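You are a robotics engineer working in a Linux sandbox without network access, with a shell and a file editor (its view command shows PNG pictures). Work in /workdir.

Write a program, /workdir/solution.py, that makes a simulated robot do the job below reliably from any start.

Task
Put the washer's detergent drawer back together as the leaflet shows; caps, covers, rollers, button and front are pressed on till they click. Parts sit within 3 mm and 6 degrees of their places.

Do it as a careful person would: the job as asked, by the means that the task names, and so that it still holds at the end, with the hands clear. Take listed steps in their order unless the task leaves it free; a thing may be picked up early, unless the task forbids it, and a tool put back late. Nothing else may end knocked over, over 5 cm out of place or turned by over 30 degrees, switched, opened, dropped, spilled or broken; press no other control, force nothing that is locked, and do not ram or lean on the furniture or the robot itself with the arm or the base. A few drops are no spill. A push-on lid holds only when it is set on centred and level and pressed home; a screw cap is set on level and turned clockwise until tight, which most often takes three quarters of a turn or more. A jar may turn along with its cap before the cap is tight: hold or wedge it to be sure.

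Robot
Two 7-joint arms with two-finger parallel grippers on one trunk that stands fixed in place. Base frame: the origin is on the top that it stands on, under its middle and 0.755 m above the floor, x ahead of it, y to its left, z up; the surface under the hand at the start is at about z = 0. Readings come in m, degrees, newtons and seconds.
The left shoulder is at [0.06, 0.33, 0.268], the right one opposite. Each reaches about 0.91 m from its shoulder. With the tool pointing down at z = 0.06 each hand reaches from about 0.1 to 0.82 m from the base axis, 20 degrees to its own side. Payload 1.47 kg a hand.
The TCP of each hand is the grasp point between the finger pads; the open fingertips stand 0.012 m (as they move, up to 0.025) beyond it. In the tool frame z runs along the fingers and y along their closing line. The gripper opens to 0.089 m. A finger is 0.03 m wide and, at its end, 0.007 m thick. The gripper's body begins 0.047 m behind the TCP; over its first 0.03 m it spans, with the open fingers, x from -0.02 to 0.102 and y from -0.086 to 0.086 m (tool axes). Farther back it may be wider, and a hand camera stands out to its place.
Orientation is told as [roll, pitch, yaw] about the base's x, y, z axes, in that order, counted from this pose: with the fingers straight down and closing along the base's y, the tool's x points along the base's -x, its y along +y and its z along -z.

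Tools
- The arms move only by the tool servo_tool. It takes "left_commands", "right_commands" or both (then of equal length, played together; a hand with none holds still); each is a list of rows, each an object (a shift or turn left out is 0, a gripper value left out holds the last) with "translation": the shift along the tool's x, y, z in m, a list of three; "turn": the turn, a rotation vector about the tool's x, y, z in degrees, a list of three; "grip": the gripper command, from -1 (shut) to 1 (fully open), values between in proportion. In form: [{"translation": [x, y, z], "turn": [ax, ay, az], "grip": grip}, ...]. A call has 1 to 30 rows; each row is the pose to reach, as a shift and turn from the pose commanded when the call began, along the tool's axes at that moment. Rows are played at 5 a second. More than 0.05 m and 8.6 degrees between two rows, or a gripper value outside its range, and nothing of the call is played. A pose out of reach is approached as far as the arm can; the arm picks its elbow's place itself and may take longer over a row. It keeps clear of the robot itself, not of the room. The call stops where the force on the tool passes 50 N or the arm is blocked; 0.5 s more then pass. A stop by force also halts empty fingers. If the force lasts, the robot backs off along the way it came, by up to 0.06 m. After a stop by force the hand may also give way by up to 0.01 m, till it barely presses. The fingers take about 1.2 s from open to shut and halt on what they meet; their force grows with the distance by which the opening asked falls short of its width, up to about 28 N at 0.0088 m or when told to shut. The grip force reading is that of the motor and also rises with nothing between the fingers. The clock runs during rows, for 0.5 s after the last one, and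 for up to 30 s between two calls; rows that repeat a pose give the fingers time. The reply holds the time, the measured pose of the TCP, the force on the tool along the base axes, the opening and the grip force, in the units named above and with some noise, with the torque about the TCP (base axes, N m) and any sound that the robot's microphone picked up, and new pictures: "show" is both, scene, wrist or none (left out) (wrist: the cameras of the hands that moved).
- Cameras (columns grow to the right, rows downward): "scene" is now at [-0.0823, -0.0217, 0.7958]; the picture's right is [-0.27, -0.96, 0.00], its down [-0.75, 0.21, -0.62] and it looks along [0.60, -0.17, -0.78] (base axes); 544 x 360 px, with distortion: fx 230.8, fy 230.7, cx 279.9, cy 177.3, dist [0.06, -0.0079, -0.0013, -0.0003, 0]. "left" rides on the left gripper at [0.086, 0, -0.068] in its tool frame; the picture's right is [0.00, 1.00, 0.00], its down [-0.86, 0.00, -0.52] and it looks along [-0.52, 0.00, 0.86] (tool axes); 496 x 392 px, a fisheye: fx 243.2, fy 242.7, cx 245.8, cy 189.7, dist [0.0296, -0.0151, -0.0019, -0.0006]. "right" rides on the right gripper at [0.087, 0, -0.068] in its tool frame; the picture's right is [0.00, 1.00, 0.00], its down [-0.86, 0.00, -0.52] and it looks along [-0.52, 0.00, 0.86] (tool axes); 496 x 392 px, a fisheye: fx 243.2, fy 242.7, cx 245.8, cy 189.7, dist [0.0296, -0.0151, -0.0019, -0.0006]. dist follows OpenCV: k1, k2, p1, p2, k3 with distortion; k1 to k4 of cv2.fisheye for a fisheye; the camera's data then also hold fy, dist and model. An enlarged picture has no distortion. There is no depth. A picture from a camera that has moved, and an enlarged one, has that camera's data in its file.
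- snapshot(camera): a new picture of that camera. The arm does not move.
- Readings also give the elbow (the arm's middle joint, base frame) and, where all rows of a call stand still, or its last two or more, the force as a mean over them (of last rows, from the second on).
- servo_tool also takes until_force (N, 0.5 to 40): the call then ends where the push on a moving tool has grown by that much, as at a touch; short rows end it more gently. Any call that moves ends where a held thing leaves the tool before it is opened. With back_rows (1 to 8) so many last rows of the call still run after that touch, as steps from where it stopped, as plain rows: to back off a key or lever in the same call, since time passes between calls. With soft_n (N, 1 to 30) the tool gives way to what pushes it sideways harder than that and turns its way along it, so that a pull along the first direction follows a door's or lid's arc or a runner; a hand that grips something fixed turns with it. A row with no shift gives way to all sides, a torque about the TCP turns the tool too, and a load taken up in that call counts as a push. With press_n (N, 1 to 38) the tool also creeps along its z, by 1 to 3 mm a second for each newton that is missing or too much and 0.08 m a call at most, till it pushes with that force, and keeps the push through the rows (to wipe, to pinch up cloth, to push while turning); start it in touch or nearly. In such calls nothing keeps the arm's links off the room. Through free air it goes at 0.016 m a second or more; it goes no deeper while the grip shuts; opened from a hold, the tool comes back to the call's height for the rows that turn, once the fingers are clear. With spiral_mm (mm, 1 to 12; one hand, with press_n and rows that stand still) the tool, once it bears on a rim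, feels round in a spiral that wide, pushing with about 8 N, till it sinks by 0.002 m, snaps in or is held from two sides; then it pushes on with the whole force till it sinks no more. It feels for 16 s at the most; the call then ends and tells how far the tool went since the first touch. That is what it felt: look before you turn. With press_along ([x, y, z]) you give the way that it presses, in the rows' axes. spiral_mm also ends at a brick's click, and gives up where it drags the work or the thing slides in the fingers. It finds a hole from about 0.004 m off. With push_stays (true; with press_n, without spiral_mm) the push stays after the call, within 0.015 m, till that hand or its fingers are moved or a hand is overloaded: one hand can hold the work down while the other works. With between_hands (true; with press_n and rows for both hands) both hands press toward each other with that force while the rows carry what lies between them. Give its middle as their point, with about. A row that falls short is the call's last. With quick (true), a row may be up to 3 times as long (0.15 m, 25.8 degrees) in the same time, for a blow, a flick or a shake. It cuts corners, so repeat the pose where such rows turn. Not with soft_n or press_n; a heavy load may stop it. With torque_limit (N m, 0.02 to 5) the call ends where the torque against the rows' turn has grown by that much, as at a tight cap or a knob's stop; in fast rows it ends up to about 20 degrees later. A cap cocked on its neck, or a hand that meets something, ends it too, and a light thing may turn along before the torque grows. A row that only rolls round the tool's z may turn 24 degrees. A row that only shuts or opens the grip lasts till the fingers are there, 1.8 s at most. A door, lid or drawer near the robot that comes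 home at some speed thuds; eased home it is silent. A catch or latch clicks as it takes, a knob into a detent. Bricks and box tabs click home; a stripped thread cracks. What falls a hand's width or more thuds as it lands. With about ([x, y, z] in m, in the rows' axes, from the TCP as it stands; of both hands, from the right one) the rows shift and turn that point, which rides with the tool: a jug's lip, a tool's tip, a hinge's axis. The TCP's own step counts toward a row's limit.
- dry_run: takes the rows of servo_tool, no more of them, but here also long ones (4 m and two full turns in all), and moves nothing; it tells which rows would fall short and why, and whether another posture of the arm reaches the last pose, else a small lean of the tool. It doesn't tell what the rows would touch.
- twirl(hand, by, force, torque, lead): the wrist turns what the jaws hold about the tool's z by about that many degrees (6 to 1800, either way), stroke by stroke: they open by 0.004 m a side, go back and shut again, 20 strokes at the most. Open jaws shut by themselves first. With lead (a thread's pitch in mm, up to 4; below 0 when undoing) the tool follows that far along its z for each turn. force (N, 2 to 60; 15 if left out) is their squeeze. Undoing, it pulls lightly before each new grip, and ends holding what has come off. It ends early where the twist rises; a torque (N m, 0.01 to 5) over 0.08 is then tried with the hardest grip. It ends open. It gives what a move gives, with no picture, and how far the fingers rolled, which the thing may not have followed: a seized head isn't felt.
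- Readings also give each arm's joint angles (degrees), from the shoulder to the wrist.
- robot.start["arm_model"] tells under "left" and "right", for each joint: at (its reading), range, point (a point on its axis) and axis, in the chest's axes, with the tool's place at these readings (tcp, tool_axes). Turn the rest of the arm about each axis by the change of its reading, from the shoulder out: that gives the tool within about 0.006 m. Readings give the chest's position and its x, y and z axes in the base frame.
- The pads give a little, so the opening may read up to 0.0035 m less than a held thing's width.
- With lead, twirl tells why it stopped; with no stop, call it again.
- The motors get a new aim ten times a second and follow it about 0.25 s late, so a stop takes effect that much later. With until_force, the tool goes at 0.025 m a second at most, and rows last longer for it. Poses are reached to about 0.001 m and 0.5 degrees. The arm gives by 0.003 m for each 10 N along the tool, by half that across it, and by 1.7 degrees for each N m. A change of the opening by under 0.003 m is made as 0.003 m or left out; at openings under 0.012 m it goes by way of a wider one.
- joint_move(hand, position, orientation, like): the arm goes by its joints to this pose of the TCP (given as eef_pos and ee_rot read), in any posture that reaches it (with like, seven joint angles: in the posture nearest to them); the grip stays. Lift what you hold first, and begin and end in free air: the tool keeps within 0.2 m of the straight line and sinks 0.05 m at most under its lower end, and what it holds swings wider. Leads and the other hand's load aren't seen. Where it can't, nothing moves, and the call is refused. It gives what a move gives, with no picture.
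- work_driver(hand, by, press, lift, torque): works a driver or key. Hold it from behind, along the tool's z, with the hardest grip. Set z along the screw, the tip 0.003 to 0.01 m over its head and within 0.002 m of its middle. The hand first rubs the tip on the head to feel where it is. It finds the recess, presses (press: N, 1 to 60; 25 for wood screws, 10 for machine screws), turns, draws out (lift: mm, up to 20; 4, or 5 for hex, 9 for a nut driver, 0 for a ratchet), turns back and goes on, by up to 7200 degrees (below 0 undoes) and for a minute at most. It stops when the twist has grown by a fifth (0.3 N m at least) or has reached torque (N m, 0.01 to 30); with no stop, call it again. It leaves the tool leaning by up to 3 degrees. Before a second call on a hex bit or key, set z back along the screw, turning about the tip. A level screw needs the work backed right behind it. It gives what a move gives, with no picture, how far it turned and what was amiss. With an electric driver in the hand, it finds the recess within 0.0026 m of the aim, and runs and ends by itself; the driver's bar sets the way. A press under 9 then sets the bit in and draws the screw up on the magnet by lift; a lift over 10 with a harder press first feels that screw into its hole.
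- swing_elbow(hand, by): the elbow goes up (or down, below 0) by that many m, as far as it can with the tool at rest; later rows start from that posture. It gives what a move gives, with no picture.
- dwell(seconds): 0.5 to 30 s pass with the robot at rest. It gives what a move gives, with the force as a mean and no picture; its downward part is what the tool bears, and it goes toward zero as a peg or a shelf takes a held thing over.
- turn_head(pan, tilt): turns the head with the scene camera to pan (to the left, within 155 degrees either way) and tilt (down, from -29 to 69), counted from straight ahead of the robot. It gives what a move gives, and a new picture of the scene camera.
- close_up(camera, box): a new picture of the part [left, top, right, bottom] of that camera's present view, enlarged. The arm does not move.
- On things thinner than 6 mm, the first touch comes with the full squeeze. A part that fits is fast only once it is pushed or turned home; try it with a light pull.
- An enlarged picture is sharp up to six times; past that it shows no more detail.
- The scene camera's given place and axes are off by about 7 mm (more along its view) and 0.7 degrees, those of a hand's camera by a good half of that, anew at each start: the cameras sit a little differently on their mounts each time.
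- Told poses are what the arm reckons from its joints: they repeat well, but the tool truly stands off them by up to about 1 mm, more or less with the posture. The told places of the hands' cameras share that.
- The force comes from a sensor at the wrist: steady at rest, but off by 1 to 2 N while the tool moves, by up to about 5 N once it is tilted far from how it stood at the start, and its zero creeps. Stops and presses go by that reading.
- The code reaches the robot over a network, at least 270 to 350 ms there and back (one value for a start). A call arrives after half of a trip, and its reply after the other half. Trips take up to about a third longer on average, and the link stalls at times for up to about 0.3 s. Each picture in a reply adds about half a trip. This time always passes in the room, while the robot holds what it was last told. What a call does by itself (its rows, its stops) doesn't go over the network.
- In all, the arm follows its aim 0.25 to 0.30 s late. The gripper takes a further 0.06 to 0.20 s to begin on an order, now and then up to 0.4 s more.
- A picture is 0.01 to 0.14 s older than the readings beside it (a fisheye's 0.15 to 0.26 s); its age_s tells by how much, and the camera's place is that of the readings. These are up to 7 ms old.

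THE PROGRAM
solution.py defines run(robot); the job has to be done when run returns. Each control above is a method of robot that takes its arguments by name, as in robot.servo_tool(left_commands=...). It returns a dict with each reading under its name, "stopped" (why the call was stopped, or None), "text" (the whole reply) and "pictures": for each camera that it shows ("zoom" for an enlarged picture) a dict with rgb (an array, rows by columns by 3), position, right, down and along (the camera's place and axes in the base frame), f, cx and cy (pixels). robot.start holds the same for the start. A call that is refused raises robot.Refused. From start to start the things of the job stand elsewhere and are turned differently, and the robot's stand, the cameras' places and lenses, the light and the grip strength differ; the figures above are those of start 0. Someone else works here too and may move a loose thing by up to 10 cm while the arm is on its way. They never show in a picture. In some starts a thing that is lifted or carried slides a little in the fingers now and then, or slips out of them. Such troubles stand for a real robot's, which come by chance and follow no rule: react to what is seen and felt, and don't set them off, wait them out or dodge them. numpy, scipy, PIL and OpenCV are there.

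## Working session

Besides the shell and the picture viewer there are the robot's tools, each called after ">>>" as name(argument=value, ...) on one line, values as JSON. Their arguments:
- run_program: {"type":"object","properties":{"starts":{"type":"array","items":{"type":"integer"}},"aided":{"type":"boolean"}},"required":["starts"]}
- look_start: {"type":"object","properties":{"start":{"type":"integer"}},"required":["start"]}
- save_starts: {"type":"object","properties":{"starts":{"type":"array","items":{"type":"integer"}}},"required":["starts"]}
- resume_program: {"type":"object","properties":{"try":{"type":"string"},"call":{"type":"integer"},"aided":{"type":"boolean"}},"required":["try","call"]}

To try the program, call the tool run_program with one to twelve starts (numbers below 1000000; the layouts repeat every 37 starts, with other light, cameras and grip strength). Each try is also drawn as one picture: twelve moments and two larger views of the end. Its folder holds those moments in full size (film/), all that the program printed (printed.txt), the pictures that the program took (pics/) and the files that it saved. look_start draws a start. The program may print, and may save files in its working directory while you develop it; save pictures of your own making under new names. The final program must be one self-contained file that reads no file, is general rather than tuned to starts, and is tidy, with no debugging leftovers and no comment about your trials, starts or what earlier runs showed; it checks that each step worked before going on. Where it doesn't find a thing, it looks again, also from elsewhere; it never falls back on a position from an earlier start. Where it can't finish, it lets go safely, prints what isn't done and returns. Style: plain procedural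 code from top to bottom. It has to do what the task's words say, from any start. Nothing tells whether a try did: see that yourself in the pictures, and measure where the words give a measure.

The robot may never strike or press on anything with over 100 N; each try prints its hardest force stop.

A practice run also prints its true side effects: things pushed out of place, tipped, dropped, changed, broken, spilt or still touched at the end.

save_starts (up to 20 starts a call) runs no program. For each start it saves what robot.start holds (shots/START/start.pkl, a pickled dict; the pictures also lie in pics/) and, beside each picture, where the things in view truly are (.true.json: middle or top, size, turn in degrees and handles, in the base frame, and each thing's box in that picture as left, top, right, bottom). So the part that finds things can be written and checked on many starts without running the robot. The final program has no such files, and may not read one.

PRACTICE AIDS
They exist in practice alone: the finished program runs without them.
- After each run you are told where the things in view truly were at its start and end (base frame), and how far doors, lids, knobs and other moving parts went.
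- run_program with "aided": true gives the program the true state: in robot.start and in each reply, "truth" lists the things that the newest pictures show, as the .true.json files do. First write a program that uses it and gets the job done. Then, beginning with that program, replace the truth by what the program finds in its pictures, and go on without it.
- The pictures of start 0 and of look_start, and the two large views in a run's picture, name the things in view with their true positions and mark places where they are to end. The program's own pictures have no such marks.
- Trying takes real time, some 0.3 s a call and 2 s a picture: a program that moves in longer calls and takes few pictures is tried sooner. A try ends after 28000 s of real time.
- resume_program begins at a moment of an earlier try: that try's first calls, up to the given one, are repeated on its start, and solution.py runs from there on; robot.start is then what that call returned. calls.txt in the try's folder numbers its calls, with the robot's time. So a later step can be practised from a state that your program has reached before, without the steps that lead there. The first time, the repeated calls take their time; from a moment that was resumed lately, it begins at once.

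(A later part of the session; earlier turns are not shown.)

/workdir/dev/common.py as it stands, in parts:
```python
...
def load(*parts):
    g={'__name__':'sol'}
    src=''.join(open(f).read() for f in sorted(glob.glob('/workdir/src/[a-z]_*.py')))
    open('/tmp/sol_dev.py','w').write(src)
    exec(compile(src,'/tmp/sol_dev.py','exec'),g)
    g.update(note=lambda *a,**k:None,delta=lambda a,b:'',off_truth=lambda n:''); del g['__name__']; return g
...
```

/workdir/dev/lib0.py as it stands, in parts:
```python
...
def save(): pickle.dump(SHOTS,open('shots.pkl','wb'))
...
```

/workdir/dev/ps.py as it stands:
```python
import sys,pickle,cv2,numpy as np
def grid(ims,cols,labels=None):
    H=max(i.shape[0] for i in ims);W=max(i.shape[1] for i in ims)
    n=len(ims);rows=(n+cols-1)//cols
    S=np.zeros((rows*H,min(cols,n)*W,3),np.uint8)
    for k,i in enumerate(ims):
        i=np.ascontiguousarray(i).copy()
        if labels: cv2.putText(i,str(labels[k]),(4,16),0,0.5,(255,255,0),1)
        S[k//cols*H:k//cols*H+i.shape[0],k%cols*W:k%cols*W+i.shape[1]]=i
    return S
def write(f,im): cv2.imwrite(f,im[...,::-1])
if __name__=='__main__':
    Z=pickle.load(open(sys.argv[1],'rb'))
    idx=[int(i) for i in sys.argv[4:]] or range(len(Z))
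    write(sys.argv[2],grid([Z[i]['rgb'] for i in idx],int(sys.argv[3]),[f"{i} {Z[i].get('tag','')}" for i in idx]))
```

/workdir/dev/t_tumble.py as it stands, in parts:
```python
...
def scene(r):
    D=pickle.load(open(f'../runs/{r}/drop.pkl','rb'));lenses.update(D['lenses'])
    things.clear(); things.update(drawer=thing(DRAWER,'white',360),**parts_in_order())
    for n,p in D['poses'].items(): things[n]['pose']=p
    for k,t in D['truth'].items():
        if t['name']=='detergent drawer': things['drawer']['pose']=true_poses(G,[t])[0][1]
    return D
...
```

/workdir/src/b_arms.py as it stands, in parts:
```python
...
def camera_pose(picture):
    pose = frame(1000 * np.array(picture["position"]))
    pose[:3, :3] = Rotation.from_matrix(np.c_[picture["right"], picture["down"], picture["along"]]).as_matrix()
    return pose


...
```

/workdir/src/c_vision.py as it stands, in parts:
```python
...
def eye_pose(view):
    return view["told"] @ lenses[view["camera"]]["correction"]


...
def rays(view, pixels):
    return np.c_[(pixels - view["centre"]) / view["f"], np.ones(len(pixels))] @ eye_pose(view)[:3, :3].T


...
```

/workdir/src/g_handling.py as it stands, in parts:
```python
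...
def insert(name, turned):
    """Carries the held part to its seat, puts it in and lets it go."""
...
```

View /workdir/runs/021_start22/d002.png

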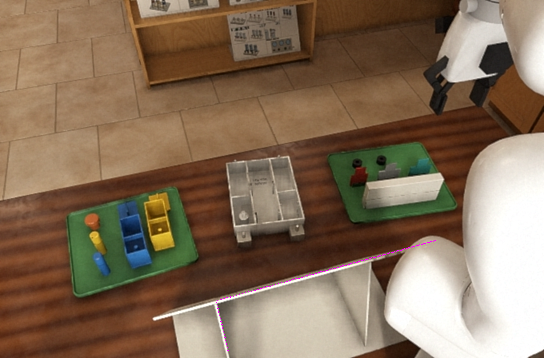

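View /workdir/runs/021_start7/d002.png

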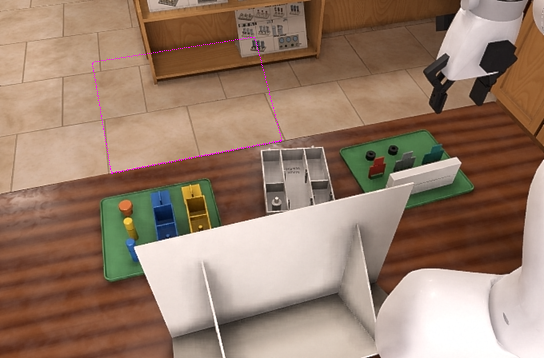

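```bash
cd /workdir; ls runs/021_start7 runs/021_start7/film; tail -20 runs/021_start7/printed.txt; ls dev
```

```text
runs/021_start7:
calls.pkl
calls.txt
d001.png
d002.png
film
film.png
log.txt
pics
printed.txt
solution.py

runs/021_start7/film:
00_0s.png
01_8s.png
02_22s.png
03_35s.png
04_48s.png
05_60s.png
06_66s.png
07_78s.png
08_90s.png
09_103s.png
10_109s.png
11_121s.png
Stopped: row 1 steps farther than a row can; nothing moved
Not fitted: red divider, grey divider, teal divider, blue cup, yellow cup, blue cap, yellow cap, blue cover, yellow cover, button, left roller, right roller, front
__pycache__
a.png
b.png
build.sh
colstat.py
common.py
drawer_par.pkl
drawer_par2.pkl
ds.py
dump.py
dump2.py
f2.py
f3.py
f4.py
f5.py
f6.py
fit_drawer.py
fits.py
lib0.py
pfit.py
ps.py
rect.py
replay.py
rp.py
scenes.png
sheet.py
sv.py
t3.py
t4.py
t5.py
t6.py
t7.py
t8.py
t_det.py
t_det2.py
t_plan.py
t_tumble.py
tri.py
x_drop.py
x_dry.py
x_log.py
x_stop.py
x_survey.py
```

View /workdir/runs/021_start7/film.png

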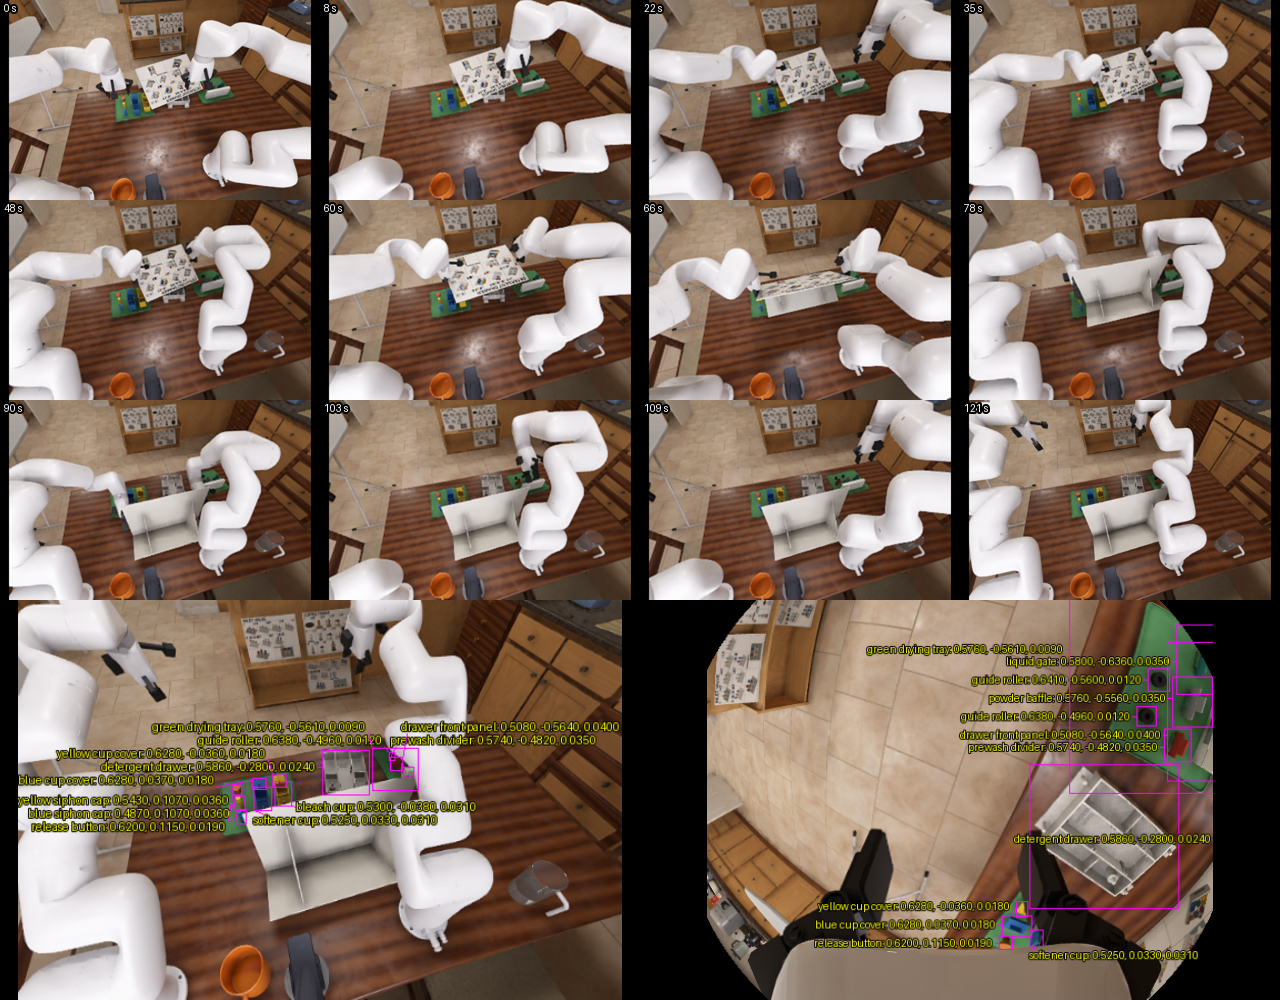

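```bash
cd /workdir; python3 - <<'E'
from PIL import Image
import glob
fs=['runs/021_start7/film/07_78s.png','runs/021_start7/film/08_90s.png','runs/021_start7/film/10_109s.png']+sorted(glob.glob('runs/021_start22/film/*'))[5:8]
ims=[Image.open(f) for f in fs]; print([i.size for i in ims],fs)
w,h=ims[0].size
o=Image.new('RGB',(w*3,h*2))
for k,i in enumerate(ims): o.paste(i,(k%3*w,k//3*h))
o.save('dev/a.png')
E
cat dev/common.py; cat dev/replay.py; ls shots | tr '\n' ' '; python3 - <<'E'
import json,glob
for s in list(range(37)):
    try: t=json.load(open(glob.glob(f'/workdir/shots/{s}/pics/*scene.true.json')[0]))
    except Exception as e: print(s,e); continue
    t=t if isinstance(t,list) else t.get('things',t)
    j=json.load(open(glob.glob(f'/workdir/shots/{s}/pics/*scene.json')[0]))
    print(s,[round(v,3) for v in j['position']],[(u['centre'],u['yaw'],u['tilt']) for u in t if 'leaf' in u['name']],[(u['centre'],u['yaw']) for u in t if u['name']=='detergent drawer'])
E
```

```text
[(640, 400), (640, 400), (640, 400), (640, 400), (640, 400), (640, 400)] ['runs/021_start7/film/07_78s.png', 'runs/021_start7/film/08_90s.png', 'runs/021_start7/film/10_109s.png', 'runs/021_start22/film/05_75s.png', 'runs/021_start22/film/06_91s.png', 'runs/021_start22/film/07_105s.png']
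import sys,pickle,glob,time
import numpy as np,cv2
from ps import grid,write
def load(*parts):
    g={'__name__':'sol'}
    src=''.join(open(f).read() for f in sorted(glob.glob('/workdir/src/[a-z]_*.py')))
    open('/tmp/sol_dev.py','w').write(src)
    exec(compile(src,'/tmp/sol_dev.py','exec'),g)
    g.update(note=lambda *a,**k:None,delta=lambda a,b:'',off_truth=lambda n:''); del g['__name__']; return g
NAMES={'detergent drawer':'drawer','liquid gate':'teal divider','powder baffle':'grey divider','prewash divider':'red divider','bleach cup':'yellow cup','softener cup':'blue cup','yellow siphon cap':'yellow cap','blue siphon cap':'blue cap','yellow cup cover':'yellow cover','blue cup cover':'blue cover','guide roller':'roller','release button':'button','drawer front panel':'front'}
def true_poses(G,truth):
    out=[]
    for t in truth:
        if t['name'] in NAMES:
            n=NAMES[t['name']]
            T=G['frame']((t['centre'][0]*1000,t['centre'][1]*1000,t['foot_top_z'][0]*1000),(0,0,t['yaw']-90))
            if n=='drawer': T=T@G['frame']((3,0,0))
            out.append((n,T,t))
    return out
import sys,os,pickle
run=sys.argv[1]; d='/workdir/runs/'+run
start,calls=pickle.load(open(d+'/calls.pkl','rb'))[:2]
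class R:
    class Refused(Exception): pass
    def __init__(s): s.start=start; s.i=0
    def dry_run(s,**k): return {'text':'every row is in reach'}
    def __getattr__(s,n):
        def f(**k):
            c=calls[s.i]; s.i+=1; assert c[0]==n,(s.i,c[0],n); return c[2]
        return f
src=open(d+'/solution.py').read().split('# ---- development only')[0]+open('/workdir/dev/x_log.py').read()
os.makedirs('/tmp/rp/'+run,exist_ok=True); os.chdir('/tmp/rp/'+run)
g={}; exec(compile(src,'sol','exec'),g); g['run'](R())
0 1 10 11 12 13 14 15 16 17 18 19 2 20 21 22 23 24 25 26 27 28 29 3 30 31 32 33 34 35 36 39 4 40 44 5 6 7 8 9 0 [-0.082, -0.022, 0.796] [([0.26, -0.142, 0.133], 90.0, 0)] [([0.535, -0.169, 0.024], 110.0)]
1 [-0.096, -0.04, 0.79] [([0.26, -0.2, 0.133], 90.0, 0)] [([0.532, -0.194, 0.024], 100.0)]
2 [-0.08, -0.021, 0.798] [([0.609, -0.21, 0.099], 98.0, 89)] [([0.561, -0.236, 0.024], 91.0)]
3 [-0.075, -0.006, 0.802] [([0.423, -0.146, 0.104], 109.0, 107)] [([0.57, -0.137, 0.024], 101.0)]
4 [-0.079, -0.031, 0.805] [([0.26, -0.25, 0.133], 90.0, 0)] [([0.509, -0.227, 0.024], 95.0)]
5 [-0.084, -0.022, 0.793] [([0.26, -0.15, 0.133], 90.0, 0)] [([0.535, -0.137, 0.024], 85.0)]
6 [-0.085, -0.029, 0.795] [([0.26, -0.25, 0.133], 90.0, 0)] [([0.535, -0.267, 0.024], 88.0)]
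7 [-0.08, -0.019, 0.798] [([0.643, -0.239, 0.097], 104.0, 90)] [([0.586, -0.28, 0.024], 79.0)]
8 [-0.092, -0.032, 0.789] [([0.265, -0.19, 0.133], 89.0, 0)] [([0.523, -0.172, 0.024], 100.0)]
9 [-0.082, -0.017, 0.795] [([0.257, -0.143, 0.133], 89.0, 0)] [([0.513, -0.169, 0.024], 78.0)]
10 [-0.082, -0.023, 0.796] [([0.26, -0.2, 0.133], 90.0, 0)] [([0.532, -0.226, 0.024], 108.0)]
11 [-0.081, -0.022, 0.797] [([0.421, -0.145, 0.104], 108.0, 107)] [([0.578, -0.13, 0.024], 96.0)]
12 [-0.082, -0.024, 0.798] [([0.26, -0.15, 0.133], 90.0, 0)] [([0.504, -0.15, 0.024], 95.0)]
13 [-0.084, -0.021, 0.793] [([0.26, -0.15, 0.133], 90.0, 0)] [([0.513, -0.163, 0.024], 99.0)]
14 [-0.092, -0.044, 0.796] [([0.26, -0.2, 0.133], 90.0, 0)] [([0.533, -0.226, 0.024], 80.0)]
15 [-0.083, -0.02, 0.795] [([0.26, -0.2, 0.133], 90.0, 0)] [([0.519, -0.216, 0.024], 101.0)]
16 [-0.072, -0.029, 0.799] [([0.26, -0.25, 0.133], 90.0, 0)] [([0.529, -0.256, 0.024], 70.0)]
17 [-0.086, -0.021, 0.791] [([0.266, -0.202, 0.133], 89.0, 0)] [([0.535, -0.18, 0.024], 93.0)]
18 [-0.084, -0.026, 0.795] [([0.526, -0.238, 0.094], 95.0, 108)] []
19 [-0.091, -0.04, 0.79] [] [([0.521, -0.227, 0.024], 90.0)]
20 [-0.082, -0.012, 0.793] [([0.26, -0.15, 0.133], 90.0, 0)] [([0.514, -0.179, 0.024], 83.0)]
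21 [-0.089, -0.035, 0.793] [([0.26, -0.2, 0.133], 90.0, 0)] [([0.515, -0.216, 0.024], 105.0)]
22 [-0.069, -0.016, 0.815] [([0.463, -0.165, 0.097], 127.0, 106)] [([0.582, -0.191, 0.024], 82.0)]
23 [-0.087, -0.03, 0.794] [([0.26, -0.25, 0.133], 90.0, 0)] [([0.526, -0.252, 0.024], 87.0)]
24 [-0.083, -0.026, 0.797] [([0.537, -0.174, 0.109], 122.0, 102)] []
25 [-0.087, -0.028, 0.793] [([0.26, -0.2, 0.133], 90.0, 0)] [([0.529, -0.201, 0.024], 87.0)]
26 [-0.086, -0.022, 0.791] [([0.419, -0.144, 0.103], 109.0, 107)] []
27 [-0.082, -0.013, 0.793] [([0.26, -0.15, 0.133], 90.0, 0)] [([0.534, -0.13, 0.024], 89.0)]
28 [-0.087, -0.03, 0.794] [([0.26, -0.25, 0.133], 90.0, 0)] [([0.535, -0.277, 0.024], 87.0)]
29 [-0.072, -0.008, 0.808] [] [([0.514, -0.204, 0.024], 95.0)]
30 [-0.082, -0.021, 0.796] [([0.26, -0.2, 0.133], 90.0, 0)] [([0.524, -0.228, 0.024], 66.0)]
31 [-0.082, -0.025, 0.797] [([0.636, -0.214, 0.105], 97.0, 86)] [([0.567, -0.256, 0.024], 80.0)]
32 [-0.083, -0.023, 0.796] [([0.259, -0.2, 0.133], 90.0, 0)] [([0.517, -0.232, 0.024], 76.0)]
33 [-0.072, -0.018, 0.81] [([0.425, -0.146, 0.104], 109.0, 107)] [([0.573, -0.136, 0.024], 119.0)]
34 [-0.085, -0.023, 0.793] [([0.421, -0.145, 0.103], 109.0, 107)] [([0.584, -0.165, 0.024], 91.0)]
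35 [-0.088, -0.04, 0.798] [([0.609, -0.205, 0.099], 98.0, 89)] [([0.554, -0.237, 0.024], 92.0)]
36 [-0.085, -0.03, 0.797] [([0.63, -0.225, 0.097], 105.0, 90)] [([0.578, -0.233, 0.024], 81.0)]
```

View /workdir/dev/a.png

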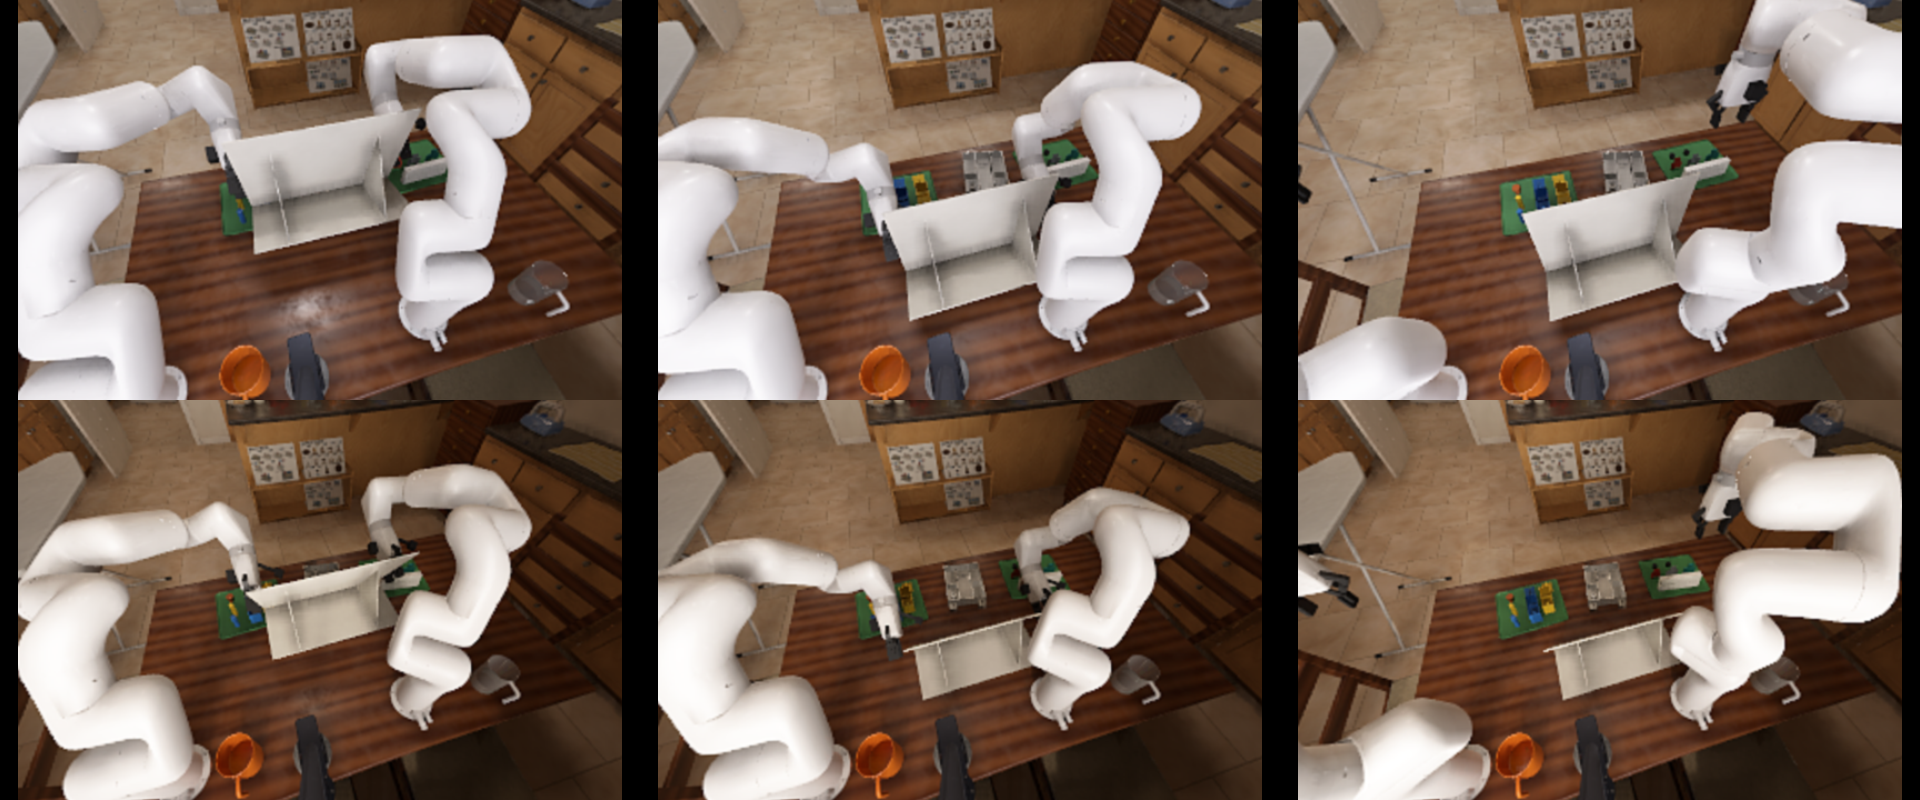

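```bash
cd /workdir/dev; cat rp.py; cat > /tmp/t.py <<'E'
import sys; sys.path.insert(0,'/workdir/dev')
from common import *
G=load(); globals().update(G)
for run,call in ('021_start7',43),('021_start22',40),('021_start3',38):
    start,calls=pickle.load(open(f'/workdir/runs/{run}/calls.pkl','rb'))[:2]
    p=calls[call-1][2]['pictures']['zoom']; print(calls[call-1][1],p['f'],p['cx'],p['cy'],p['position'])
    G['lenses']['scene']={'correction':np.eye(4),'white':np.array([1.1,1,.9])}
    v={"rgb": np.asarray(p["rgb"]), "f": p["f"], "centre": np.array([p["cx"], p["cy"]]),"told": camera_pose(p), "camera": 'scene', "robot": []}
    if run=='021_start7':
        for nm,px in dict(topl=(136,244),topr=(413,184),apexl=(170,332),apexr=(375,288)).items():
            r=rays(v,np.array([px],float))[0]; e=eye_pose(v)[:3,3]
            print(nm,[(e+r*(z-e[2])/r[2]).round() for z in (0,100,200,265,300)])
    if run=='021_start22':
        for nm,px in dict(topl=(153,319),topr=(435,241),apexl=(175,315)).items():
            r=rays(v,np.array([px],float))[0]; e=eye_pose(v)[:3,3]
            print(nm,[(e+r*(z-e[2])/r[2]).round() for z in (0,100,200,265,300)])
E
python3 /tmp/t.py
```

```text
"""replay a run's calls with the current sources; stops at call N and hands over"""
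from common import *
class Done(BaseException): pass
class Refused(Exception): pass
def zooms(run):
    start,calls=pickle.load(open(f'../runs/{run}/calls.pkl','rb'))[:2]
    return start,calls
def pic(calls,i):
    r=calls[i-1][2]; return np.asarray(list(r['pictures'].values())[0]['rgb'])
if __name__=='__main__':
    ims=[];lab=[]
    for a in sys.argv[2:]:
        d,*idx=a.split(':'); s,c=zooms(d)
        for i in idx:
            im=cv2.imread(f'../runs/{d}/d{int(i[1:]):03d}.png')[...,::-1] if i[0]=='d' else pic(c,int(i))
            ims.append(cv2.resize(im,(400,400),interpolation=cv2.INTER_AREA)); lab.append(f'{d[-4:]} {i}')
    write('a.png',grid(ims,int(sys.argv[1]),lab))
{'camera': 'scene', 'box': [177, 50, 384, 256]} 442.8 270.9 220.4 [-0.0829 -0.022   0.7951]
topl [array([533., 109.,   0.]), array([456.,  93., 100.]), array([378.,  76., 200.]), array([328.,  66., 265.]), array([301.,  60., 300.])]
topr [array([ 528., -556.,    0.]), array([ 451., -489.,  100.]), array([ 375., -422.,  200.]), array([ 325., -378.,  265.]), array([ 298., -355.,  300.])]
apexl [array([308.,  66.,   0.]), array([259.,  55., 100.]), array([210.,  44., 200.]), array([178.,  37., 265.]), array([161.,  33., 300.])]
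apexr [array([ 289., -349.,    0.]), array([ 242., -307.,  100.]), array([ 195., -266.,  200.]), array([ 165., -240.,  265.]), array([ 149., -225.,  300.])]
{'camera': 'scene', 'box': [191, 68, 368, 245]} 442.2 272.6 220.2 [-0.0829 -0.0221  0.7952]
topl [array([346.,  97.,   0.]), array([292.,  82., 100.]), array([238.,  67., 200.]), array([203.,  57., 265.]), array([184.,  52., 300.])]
topr [array([ 361., -522.,    0.]), array([ 306., -459.,  100.]), array([ 250., -396.,  200.]), array([ 213., -355.,  265.]), array([ 194., -333.,  300.])]
apexl [array([342.,  55.,   0.]), array([289.,  45., 100.]), array([235.,  35., 200.]), array([201.,  29., 265.]), array([182.,  26., 300.])]
{'camera': 'scene', 'box': [183, 57, 377, 251]} 440.7 271.6 221.2 [-0.083  -0.022   0.7949]
```

```bash
cd /workdir/dev; cat > /tmp/t.py <<'E'
import sys; sys.path.insert(0,'/workdir/dev')
from common import *
ims=[];lab=[]
for s in 2,3,7,11,18,22,24,26,31,33,34,35,36,19,29,0:
    st=pickle.load(open(f'/workdir/shots/{s}/start.pkl','rb'))
    ims.append(np.asarray(st['pictures']['scene']['rgb'])[40:,20:500]); lab.append(str(s))
write('a.png',grid(ims,4,lab))
for run in '021_start7','021_start22','021_start3':
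    start,calls=pickle.load(open(f'/workdir/runs/{run}/calls.pkl','rb'))[:2]
    print(run)
    for i,c in enumerate(calls[22:38]):
        r=c[2]; print(i+23,r['right_eef_pos'],r['right_elbow'],r['right_joint angles'],r['right_moment'],r['left_elbow'])
E
python3 /tmp/t.py; python3 -c "
import pickle
st=pickle.load(open('/workdir/shots/0/start.pkl','rb')); print(st['arm_model']['right'])"
```

```text
021_start7
23 [0.5406, -0.3995, 0.2847] [0.024, -0.3252, 0.5631] [-9.4, -17.3, -0.8, 136.6, 14.5, 32.2, 64.4] [-0.16, -0.15, 0.4] [0.073, 0.3022, 0.5638]
24 [0.4914, -0.3874, 0.2929] [-0.0319, -0.3101, 0.5501] [-11.1, -28.7, 1.6, 144.6, 12.1, 34.9, 69.4] [-0.14, -0.1, 0.49] [0.031, 0.3109, 0.564]
25 [0.4419, -0.3739, 0.3026] [-0.089, -0.294, 0.523] [-12.5, -41.1, 3.7, 151.0, 11.0, 40.6, 73.6] [-0.18, -0.18, 0.52] [-0.0062, 0.3242, 0.5579]
26 [0.4444, -0.3746, 0.2913] [-0.0371, -0.2981, 0.548] [-15.0, -30.1, 6.1, 138.9, 6.9, 55.9, 76.9] [-0.12, -0.03, 0.39] [0.0379, 0.3169, 0.5649]
27 [0.4439, -0.3749, 0.279] [0.0228, -0.311, 0.5629] [-16.3, -17.9, 8.5, 126.6, 2.8, 71.0, 80.4] [0.0, -0.03, 0.38] [0.0903, 0.3051, 0.563]
28 [0.4414, -0.3748, 0.268] [0.085, -0.328, 0.565] [-16.4, -5.6, 10.1, 114.6, -0.7, 85.6, 83.3] [0.18, -0.03, 0.3] [0.143, 0.294, 0.552]
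29 [0.4358, -0.3751, 0.2569] [0.146, -0.343, 0.553] [-15.5, 6.9, 10.9, 103.2, -3.3, 100.0, 85.7] [0.28, -0.1, 0.23] [0.198, 0.283, 0.5268]
30 [0.4273, -0.3752, 0.2491] [0.2009, -0.3541, 0.529] [-13.8, 18.7, 10.9, 92.8, -5.3, 113.8, 87.5] [0.36, -0.19, 0.12] [0.247, 0.275, 0.493]
31 [0.4173, -0.3751, 0.2435] [0.248, -0.3608, 0.4971] [-12.1, 29.6, 10.2, 84.1, -6.3, 126.6, 88.2] [0.43, -0.22, 0.01] [0.2871, 0.269, 0.4509]
32 [0.3791, -0.3748, 0.2292] [0.2179, -0.357, 0.519] [-13.0, 22.5, 9.9, 97.1, -5.9, 120.5, 87.7] [0.35, -0.24, 0.02] [0.26, 0.276, 0.4819]
33 [0.3406, -0.3746, 0.2148] [0.1902, -0.3532, 0.535] [-13.6, 16.3, 9.5, 108.4, -5.6, 115.3, 86.9] [0.42, -0.24, 0.04] [0.2349, 0.2812, 0.5039]
34 [0.3022, -0.3748, 0.201] [0.1629, -0.347, 0.5471] [-14.1, 10.5, 9.1, 118.7, -5.5, 110.6, 86.1] [0.4, -0.27, 0.0] [0.2119, 0.2841, 0.52]
35 [0.3023, -0.3746, 0.1613] [0.1809, -0.3522, 0.5393] [-13.8, 14.4, 8.8, 120.9, -5.8, 104.7, 87.0] [0.38, -0.23, 0.01] [0.227, 0.279, 0.5091]
36 [0.304, -0.3738, 0.1222] [0.2041, -0.3569, 0.527] [-13.4, 19.3, 8.4, 121.7, -6.0, 99.3, 87.9] [0.4, -0.02, -0.12] [0.2431, 0.2749, 0.496]
37 [0.3047, -0.3739, 0.1085] [0.2118, -0.3622, 0.5219] [-15.5, 21.4, 10.5, 121.6, -6.7, 97.7, 88.7] [0.16, -0.07, -0.17] [0.2499, 0.273, 0.4901]
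38 [0.302, -0.387, 0.1078] [0.2091, -0.3639, 0.5229] [-16.0, 20.9, 9.5, 122.2, -8.1, 97.1, 88.5] [0.09, -0.1, -0.16] [0.2439, 0.2779, 0.496]
021_start22
23 [0.4425, -0.3752, 0.3003] [-0.0582, -0.219, 0.5171] [-36.0, -42.3, 22.9, 147.4, 30.2, 48.7, 59.6] [-0.12, 0.01, -0.07] [-0.009, 0.311, 0.5568]
24 [0.4453, -0.3752, 0.2868] [-0.0011, -0.24, 0.545] [-42.2, -29.7, 29.0, 134.0, 18.6, 63.7, 68.0] [0.01, 0.03, -0.1] [0.051, 0.3069, 0.565]
25 [0.4437, -0.3759, 0.273] [0.0601, -0.2869, 0.563] [-45.9, -14.3, 35.6, 120.3, 7.0, 78.9, 76.8] [0.06, 0.03, -0.1] [0.117, 0.301, 0.559]
26 [0.4388, -0.3759, 0.2593] [0.1261, -0.3472, 0.558] [-44.4, 3.8, 40.1, 106.8, -4.0, 95.2, 87.0] [0.1, 0.01, -0.03] [0.185, 0.2939, 0.536]
27 [0.4291, -0.3758, 0.2491] [0.1912, -0.394, 0.5279] [-40.0, 21.0, 42.0, 94.4, -11.1, 112.5, 95.4] [0.06, 0.01, -0.08] [0.2449, 0.2869, 0.497]
28 [0.4181, -0.376, 0.2422] [0.2477, -0.411, 0.484] [-32.3, 35.1, 37.9, 83.1, -12.8, 128.8, 100.3] [0.08, -0.09, -0.02] [0.2922, 0.2811, 0.4481]
29 [0.3793, -0.3755, 0.2282] [0.217, -0.4092, 0.508] [-37.7, 27.9, 40.0, 96.5, -11.4, 122.3, 98.8] [0.02, -0.13, -0.05] [0.2661, 0.2891, 0.479]
30 [0.3411, -0.3759, 0.2143] [0.1891, -0.3971, 0.5279] [-41.0, 20.8, 40.1, 108.0, -9.9, 116.6, 95.8] [0.03, -0.13, -0.03] [0.242, 0.2929, 0.501]
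31 [0.3026, -0.3759, 0.2003] [0.1619, -0.3801, 0.543] [-43.3, 13.8, 40.0, 118.3, -8.6, 111.4, 92.6] [0.02, -0.13, -0.04] [0.2178, 0.2952, 0.5179]
32 [0.3031, -0.3757, 0.1605] [0.1792, -0.397, 0.5321] [-43.8, 18.8, 40.6, 120.4, -10.6, 106.0, 95.5] [0.01, -0.15, -0.05] [0.2341, 0.2921, 0.507]
33 [0.3021, -0.3759, 0.1203] [0.198, -0.411, 0.5191] [-42.2, 23.9, 38.5, 121.8, -12.7, 100.6, 97.6] [0.02, -0.14, -0.04] [0.2498, 0.2881, 0.4931]
34 [0.3025, -0.3764, 0.0955] [0.2121, -0.419, 0.508] [-40.7, 27.6, 36.8, 121.9, -14.3, 97.8, 98.8] [0.05, -0.17, 0.04] [0.262, 0.2861, 0.4829]
35 [0.3029, -0.386, 0.0951] [0.209, -0.4203, 0.5101] [-41.2, 27.1, 36.0, 121.9, -15.0, 97.5, 97.7] [0.0, -0.13, 0.03] [0.2582, 0.2901, 0.4868]
36 [0.3018, -0.41, 0.0956] [0.2069, -0.4239, 0.5098] [-42.4, 27.0, 34.3, 121.3, -17.1, 97.9, 95.3] [0.0, -0.09, 0.03] [0.2519, 0.298, 0.4931]
37 [0.3624, -0.4089, 0.2811] [0.191, -0.396, 0.5269] [-39.0, 20.7, 36.5, 95.3, -12.5, 128.1, 90.7] [0.01, -0.12, 0.01] [0.233, 0.3039, 0.5091]
38 [0.3623, -0.4089, 0.2809] [0.191, -0.396, 0.5269] [-38.9, 20.7, 36.5, 95.3, -12.5, 128.0, 90.7] [0.01, -0.1, 0.01] [0.0421, 0.323, 0.5649]
021_start3
23 [0.4423, -0.3739, 0.2729] [0.0598, -0.287, 0.563] [-45.0, -14.2, 35.2, 120.2, 6.6, 79.2, 76.6] [0.04, -0.03, 0.34] [0.117, 0.3008, 0.5589]
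24 [0.4374, -0.3742, 0.2605] [0.1239, -0.345, 0.558] [-43.7, 3.2, 39.7, 107.1, -3.9, 95.2, 86.4] [0.16, -0.05, 0.32] [0.188, 0.298, 0.535]
25 [0.4284, -0.3744, 0.2503] [0.1919, -0.389, 0.5279] [-37.3, 20.5, 39.0, 94.1, -10.4, 112.8, 94.1] [0.29, -0.05, 0.27] [0.2469, 0.2911, 0.496]
26 [0.417, -0.3741, 0.2433] [0.248, -0.4099, 0.485] [-32.1, 34.8, 37.8, 83.4, -12.5, 128.9, 99.9] [0.42, -0.06, 0.18] [0.294, 0.2851, 0.447]
27 [0.3781, -0.3741, 0.2292] [0.217, -0.4042, 0.5099] [-36.1, 27.2, 38.1, 96.7, -10.8, 122.4, 97.7] [0.4, -0.03, 0.17] [0.2679, 0.294, 0.478]
28 [0.3398, -0.3739, 0.216] [0.1888, -0.3921, 0.529] [-39.0, 20.0, 38.1, 108.1, -9.3, 116.8, 94.8] [0.42, -0.01, 0.15] [0.244, 0.2979, 0.5]
29 [0.3032, -0.3738, 0.2027] [0.1639, -0.3811, 0.5421] [-43.4, 14.2, 40.4, 117.8, -8.4, 112.3, 92.7] [0.4, 0.15, 0.05] [0.221, 0.3001, 0.5169]
30 [0.3021, -0.3742, 0.1625] [0.179, -0.3929, 0.5329] [-42.2, 18.4, 39.0, 120.4, -10.0, 106.4, 94.6] [0.39, -0.04, 0.13] [0.236, 0.297, 0.506]
31 [0.3036, -0.3742, 0.1237] [0.199, -0.408, 0.519] [-40.5, 23.7, 37.0, 121.1, -12.0, 101.4, 96.8] [0.48, 0.21, 0.0] [0.253, 0.2939, 0.491]
32 [0.3042, -0.3743, 0.1127] [0.2051, -0.4149, 0.5139] [-41.5, 25.8, 37.9, 121.1, -13.0, 100.2, 97.8] [0.04, 0.03, -0.02] [0.2589, 0.2931, 0.4859]
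33 [0.3021, -0.3868, 0.1102] [0.202, -0.4159, 0.5151] [-42.0, 25.3, 36.9, 121.6, -14.3, 99.7, 97.1] [0.03, -0.01, -0.03] [0.253, 0.2979, 0.4922]
34 [0.3021, -0.4099, 0.1103] [0.2009, -0.4201, 0.514] [-43.1, 25.4, 35.3, 120.8, -16.4, 100.0, 94.8] [0.02, 0.0, -0.01] [0.247, 0.306, 0.4981]
35 [0.3621, -0.4095, 0.295] [0.1899, -0.395, 0.5279] [-39.4, 20.6, 37.2, 93.4, -12.6, 130.5, 90.7] [0.04, -0.02, -0.04] [0.2331, 0.309, 0.509]
36 [0.3621, -0.4095, 0.2949] [0.1899, -0.395, 0.5279] [-39.3, 20.6, 37.2, 93.4, -12.6, 130.5, 90.7] [0.04, 0.01, -0.06] [0.0441, 0.32, 0.5649]
37 [0.4292, -0.5, 0.34] [0.0609, -0.2839, 0.5619] [-58.3, -16.4, 28.6, 113.2, 7.9, 81.2, -31.7] [-0.01, 0.0, 0.0] [0.0441, 0.32, 0.5649]
{'at': [62.17, -35.82, -25.0, 126.11, -14.31, 87.19, -137.82], 'range': [[-175.0, 175.0], [-116.0, 118.0], [-175.0, 175.0], [-3.0, 181.0], [-175.0, 175.0], [-95.0, 178.0], [-175.0, 175.0]], 'point': [[0.06, -0.33, 0.0], [0.06, -0.33, 0.0], [-0.0201, -0.4816, 0.2376], [0.0176, -0.4579, 0.2655], [0.2867, -0.24, 0.3236], [0.2867, -0.24, 0.3236], [0.343, -0.1889, 0.2266]], 'axis': [[0.0, 0.0, 1.0], [-0.8843, 0.4669, 0.0], [-0.2733, -0.5175, 0.8108], [-0.6414, 0.7262, 0.2474], [0.7402, 0.6706, -0.0493], [-0.6713, 0.7411, 0.0005], [-0.0006, 0.0002, -1.0]], 'slides': [False, False, False, False, False, False, False], 'tcp': [0.3429, -0.1889, 0.0768], 'tool_axes': [[-1.0, 0.0002, 0.0006], [0.0002, 1.0, 0.0002], [-0.0006, 0.0002, -1.0]]}Traceback (most recent call last):
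  File "/tmp/t.py", line 12, in <module>
    r=c[2]; print(i+23,r['right_eef_pos'],r['right_elbow'],r['right_joint angles'],r['right_moment'],r['left_elbow'])
                       ~^^^^^^^^^^^^^^^^^
KeyError: 'right_eef_pos'
```

View /workdir/dev/a.png

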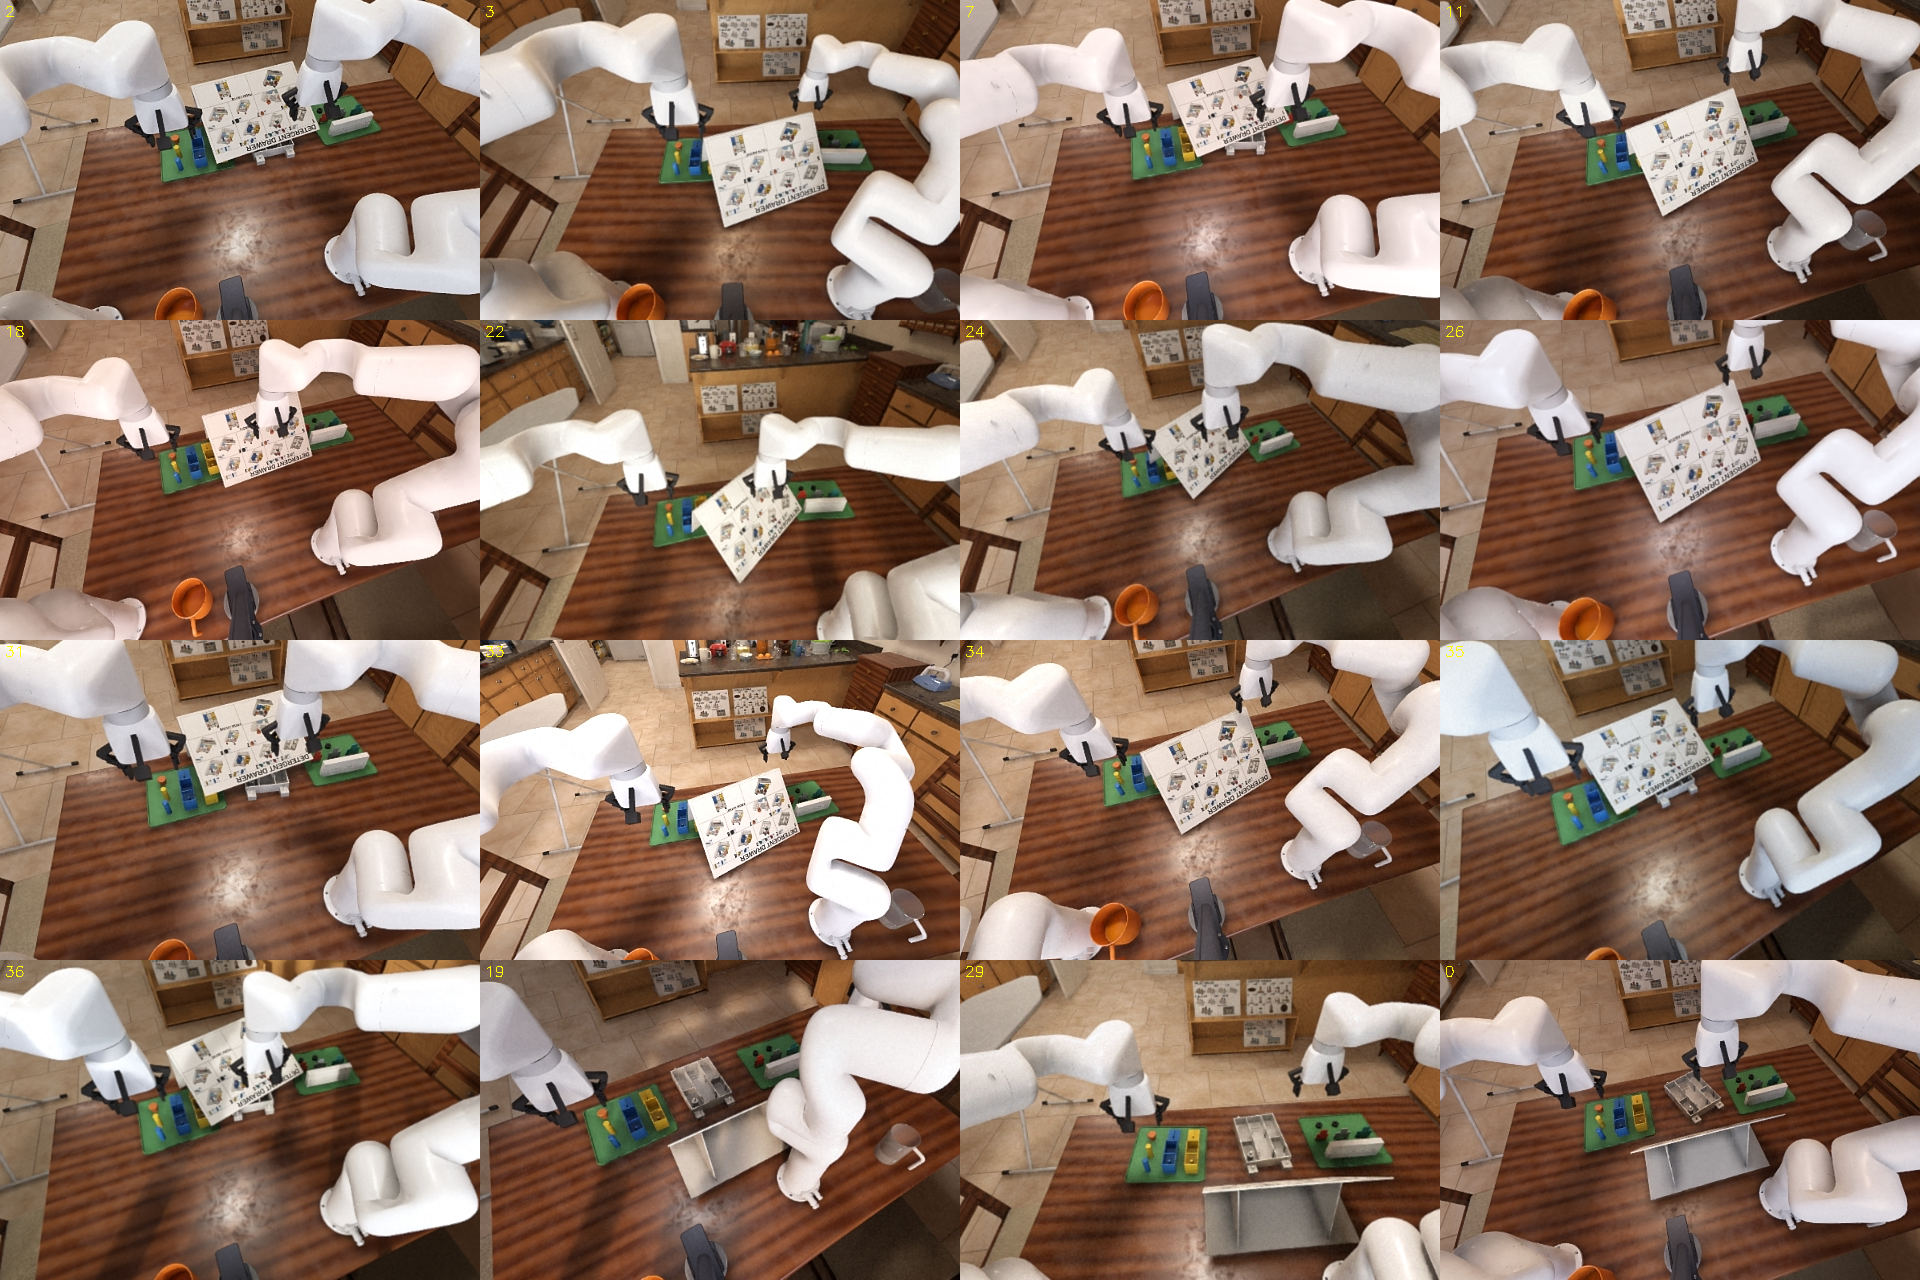

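```bash
cd /workdir/dev; python3 - <<'E'
import pickle
start,calls=pickle.load(open('/workdir/runs/021_start7/calls.pkl','rb'))[:2]
print(calls[43][2]['text']); print({k:v for k,v in calls[43][2].items() if k not in('text','pictures','truth')})
print(len(calls[43][1]['left_commands']))
start,calls=pickle.load(open('/workdir/runs/021_start22/calls.pkl','rb'))[:2]
print(calls[43][2]['text'])
E
```

```text
time_s: 117.3
left_eef_pos: [0.7982, 0.2597, 0.3332]
left_ee_rot: [-17.6, 8.0, 108.7]
left_contact_force: [0.0, -0.2, -0.2]
left_moment: [0.04, -0.02, 0.0]
left_width: 0.07
left_gripper_force: 0.0
left_joint angles: [4.1, 54.1, 5.8, 24.5, -5.4, 82.2, -63.5]
left_elbow: [0.327, 0.305, 0.3969]
left hand out of reach, approached as far as the arm can: row 14 (row 14: the arm is stretched; short by 0.033 m and 5.0 degrees)
right_eef_pos: [0.4289, -0.4992, 0.3409]
right_ee_rot: [0.2, 0.1, 179.9]
right_contact_force: [0.1, 0.2, 0.2]
right_moment: [-0.04, 0.01, 0.0]
right_width: 0.07
right_gripper_force: 0.0
right_joint angles: [-23.2, -14.3, -1.2, 113.4, -0.5, 80.7, -24.2]
right_elbow: [0.0401, -0.3228, 0.5651]
left joints allow a turn about the tool's z of: [110.0, -240.0]
chest position: [0.0002, -0.0, 0.268]
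chest axes: [[1.0, -0.0001, 0.0], [0.0001, 1.0, 0.0], [0.0, 0.0, 1.0]]
head pan, tilt: [-15.9, 52.0]
{'stopped': None, 'time_s': 117.3, 'left_eef_pos': [0.7982, 0.2597, 0.3332], 'left_ee_rot': [-17.6, 8.0, 108.7], 'left_contact_force': [0.0, -0.2, -0.2], 'left_moment': [0.04, -0.02, 0.0], 'left_width': 0.07, 'left_gripper_force': 0.0, 'left_joint angles': [4.1, 54.1, 5.8, 24.5, -5.4, 82.2, -63.5], 'left_elbow': [0.327, 0.305, 0.3969], 'left hand out of reach, approached as far as the arm can': 'row 14 (row 14: the arm is stretched; short by 0.033 m and 5.0 degrees)', 'right_eef_pos': [0.4289, -0.4992, 0.3409], 'right_ee_rot': [0.2, 0.1, 179.9], 'right_contact_force': [0.1, 0.2, 0.2], 'right_moment': [-0.04, 0.01, 0.0], 'right_width': 0.07, 'right_gripper_force': 0.0, 'right_joint angles': [-23.2, -14.3, -1.2, 113.4, -0.5, 80.7, -24.2], 'right_elbow': [0.0401, -0.3228, 0.5651], "left joints allow a turn about the tool's z of": [110.0, -240.0], 'chest position': [0.0002, -0.0, 0.268], 'chest axes': [[1.0, -0.0001, 0.0], [0.0001, 1.0, 0.0], [0.0, 0.0, 1.0]], 'head pan, tilt': [-15.9, 52.0]}
24
time_s: 129.0
left_eef_pos: [0.1637, 0.0031, 0.1237]
left_ee_rot: [-33.2, -3.7, 93.5]
left_contact_force: [0.0, 0.2, -0.4]
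left_moment: [-0.01, -0.01, -0.02]
left_width: 0.07
left_gripper_force: 0.2
left_joint angles: [20.1, -30.3, 70.9, 151.9, -6.8, 43.2, 4.7]
left_elbow: [-0.0821, 0.3291, 0.5299]
right_eef_pos: [0.1933, -0.4825, 0.0931]
right_ee_rot: [-33.5, -3.7, 93.5]
right_contact_force: [-0.4, 1.4, 1.0]
right_moment: [-0.19, 0.03, -0.12]
right_width: 0.07
right_gripper_force: 0.1
right_joint angles: [-46.2, -111.9, -98.1, 180.9, -71.0, 90.7, 47.9]
right_elbow: [-0.164, -0.1721, 0.1518]
right hand out of reach, approached as far as the arm can: row 8 (row 8: joint 4 at its end (1 is at the shoulder); short by 0.005 m and 0.0 degrees)
left joints allow a turn about the tool's z of: [200.0, -100.0]
right joints allow a turn about the tool's z of: [120.0, -220.0]
chest position: [-0.0001, -0.0, 0.2682]
chest axes: [[1.0, 0.0, 0.0], [0.0, 1.0, 0.0], [0.0, 0.0, 1.0]]
head pan, tilt: [-16.0, 51.9]
```

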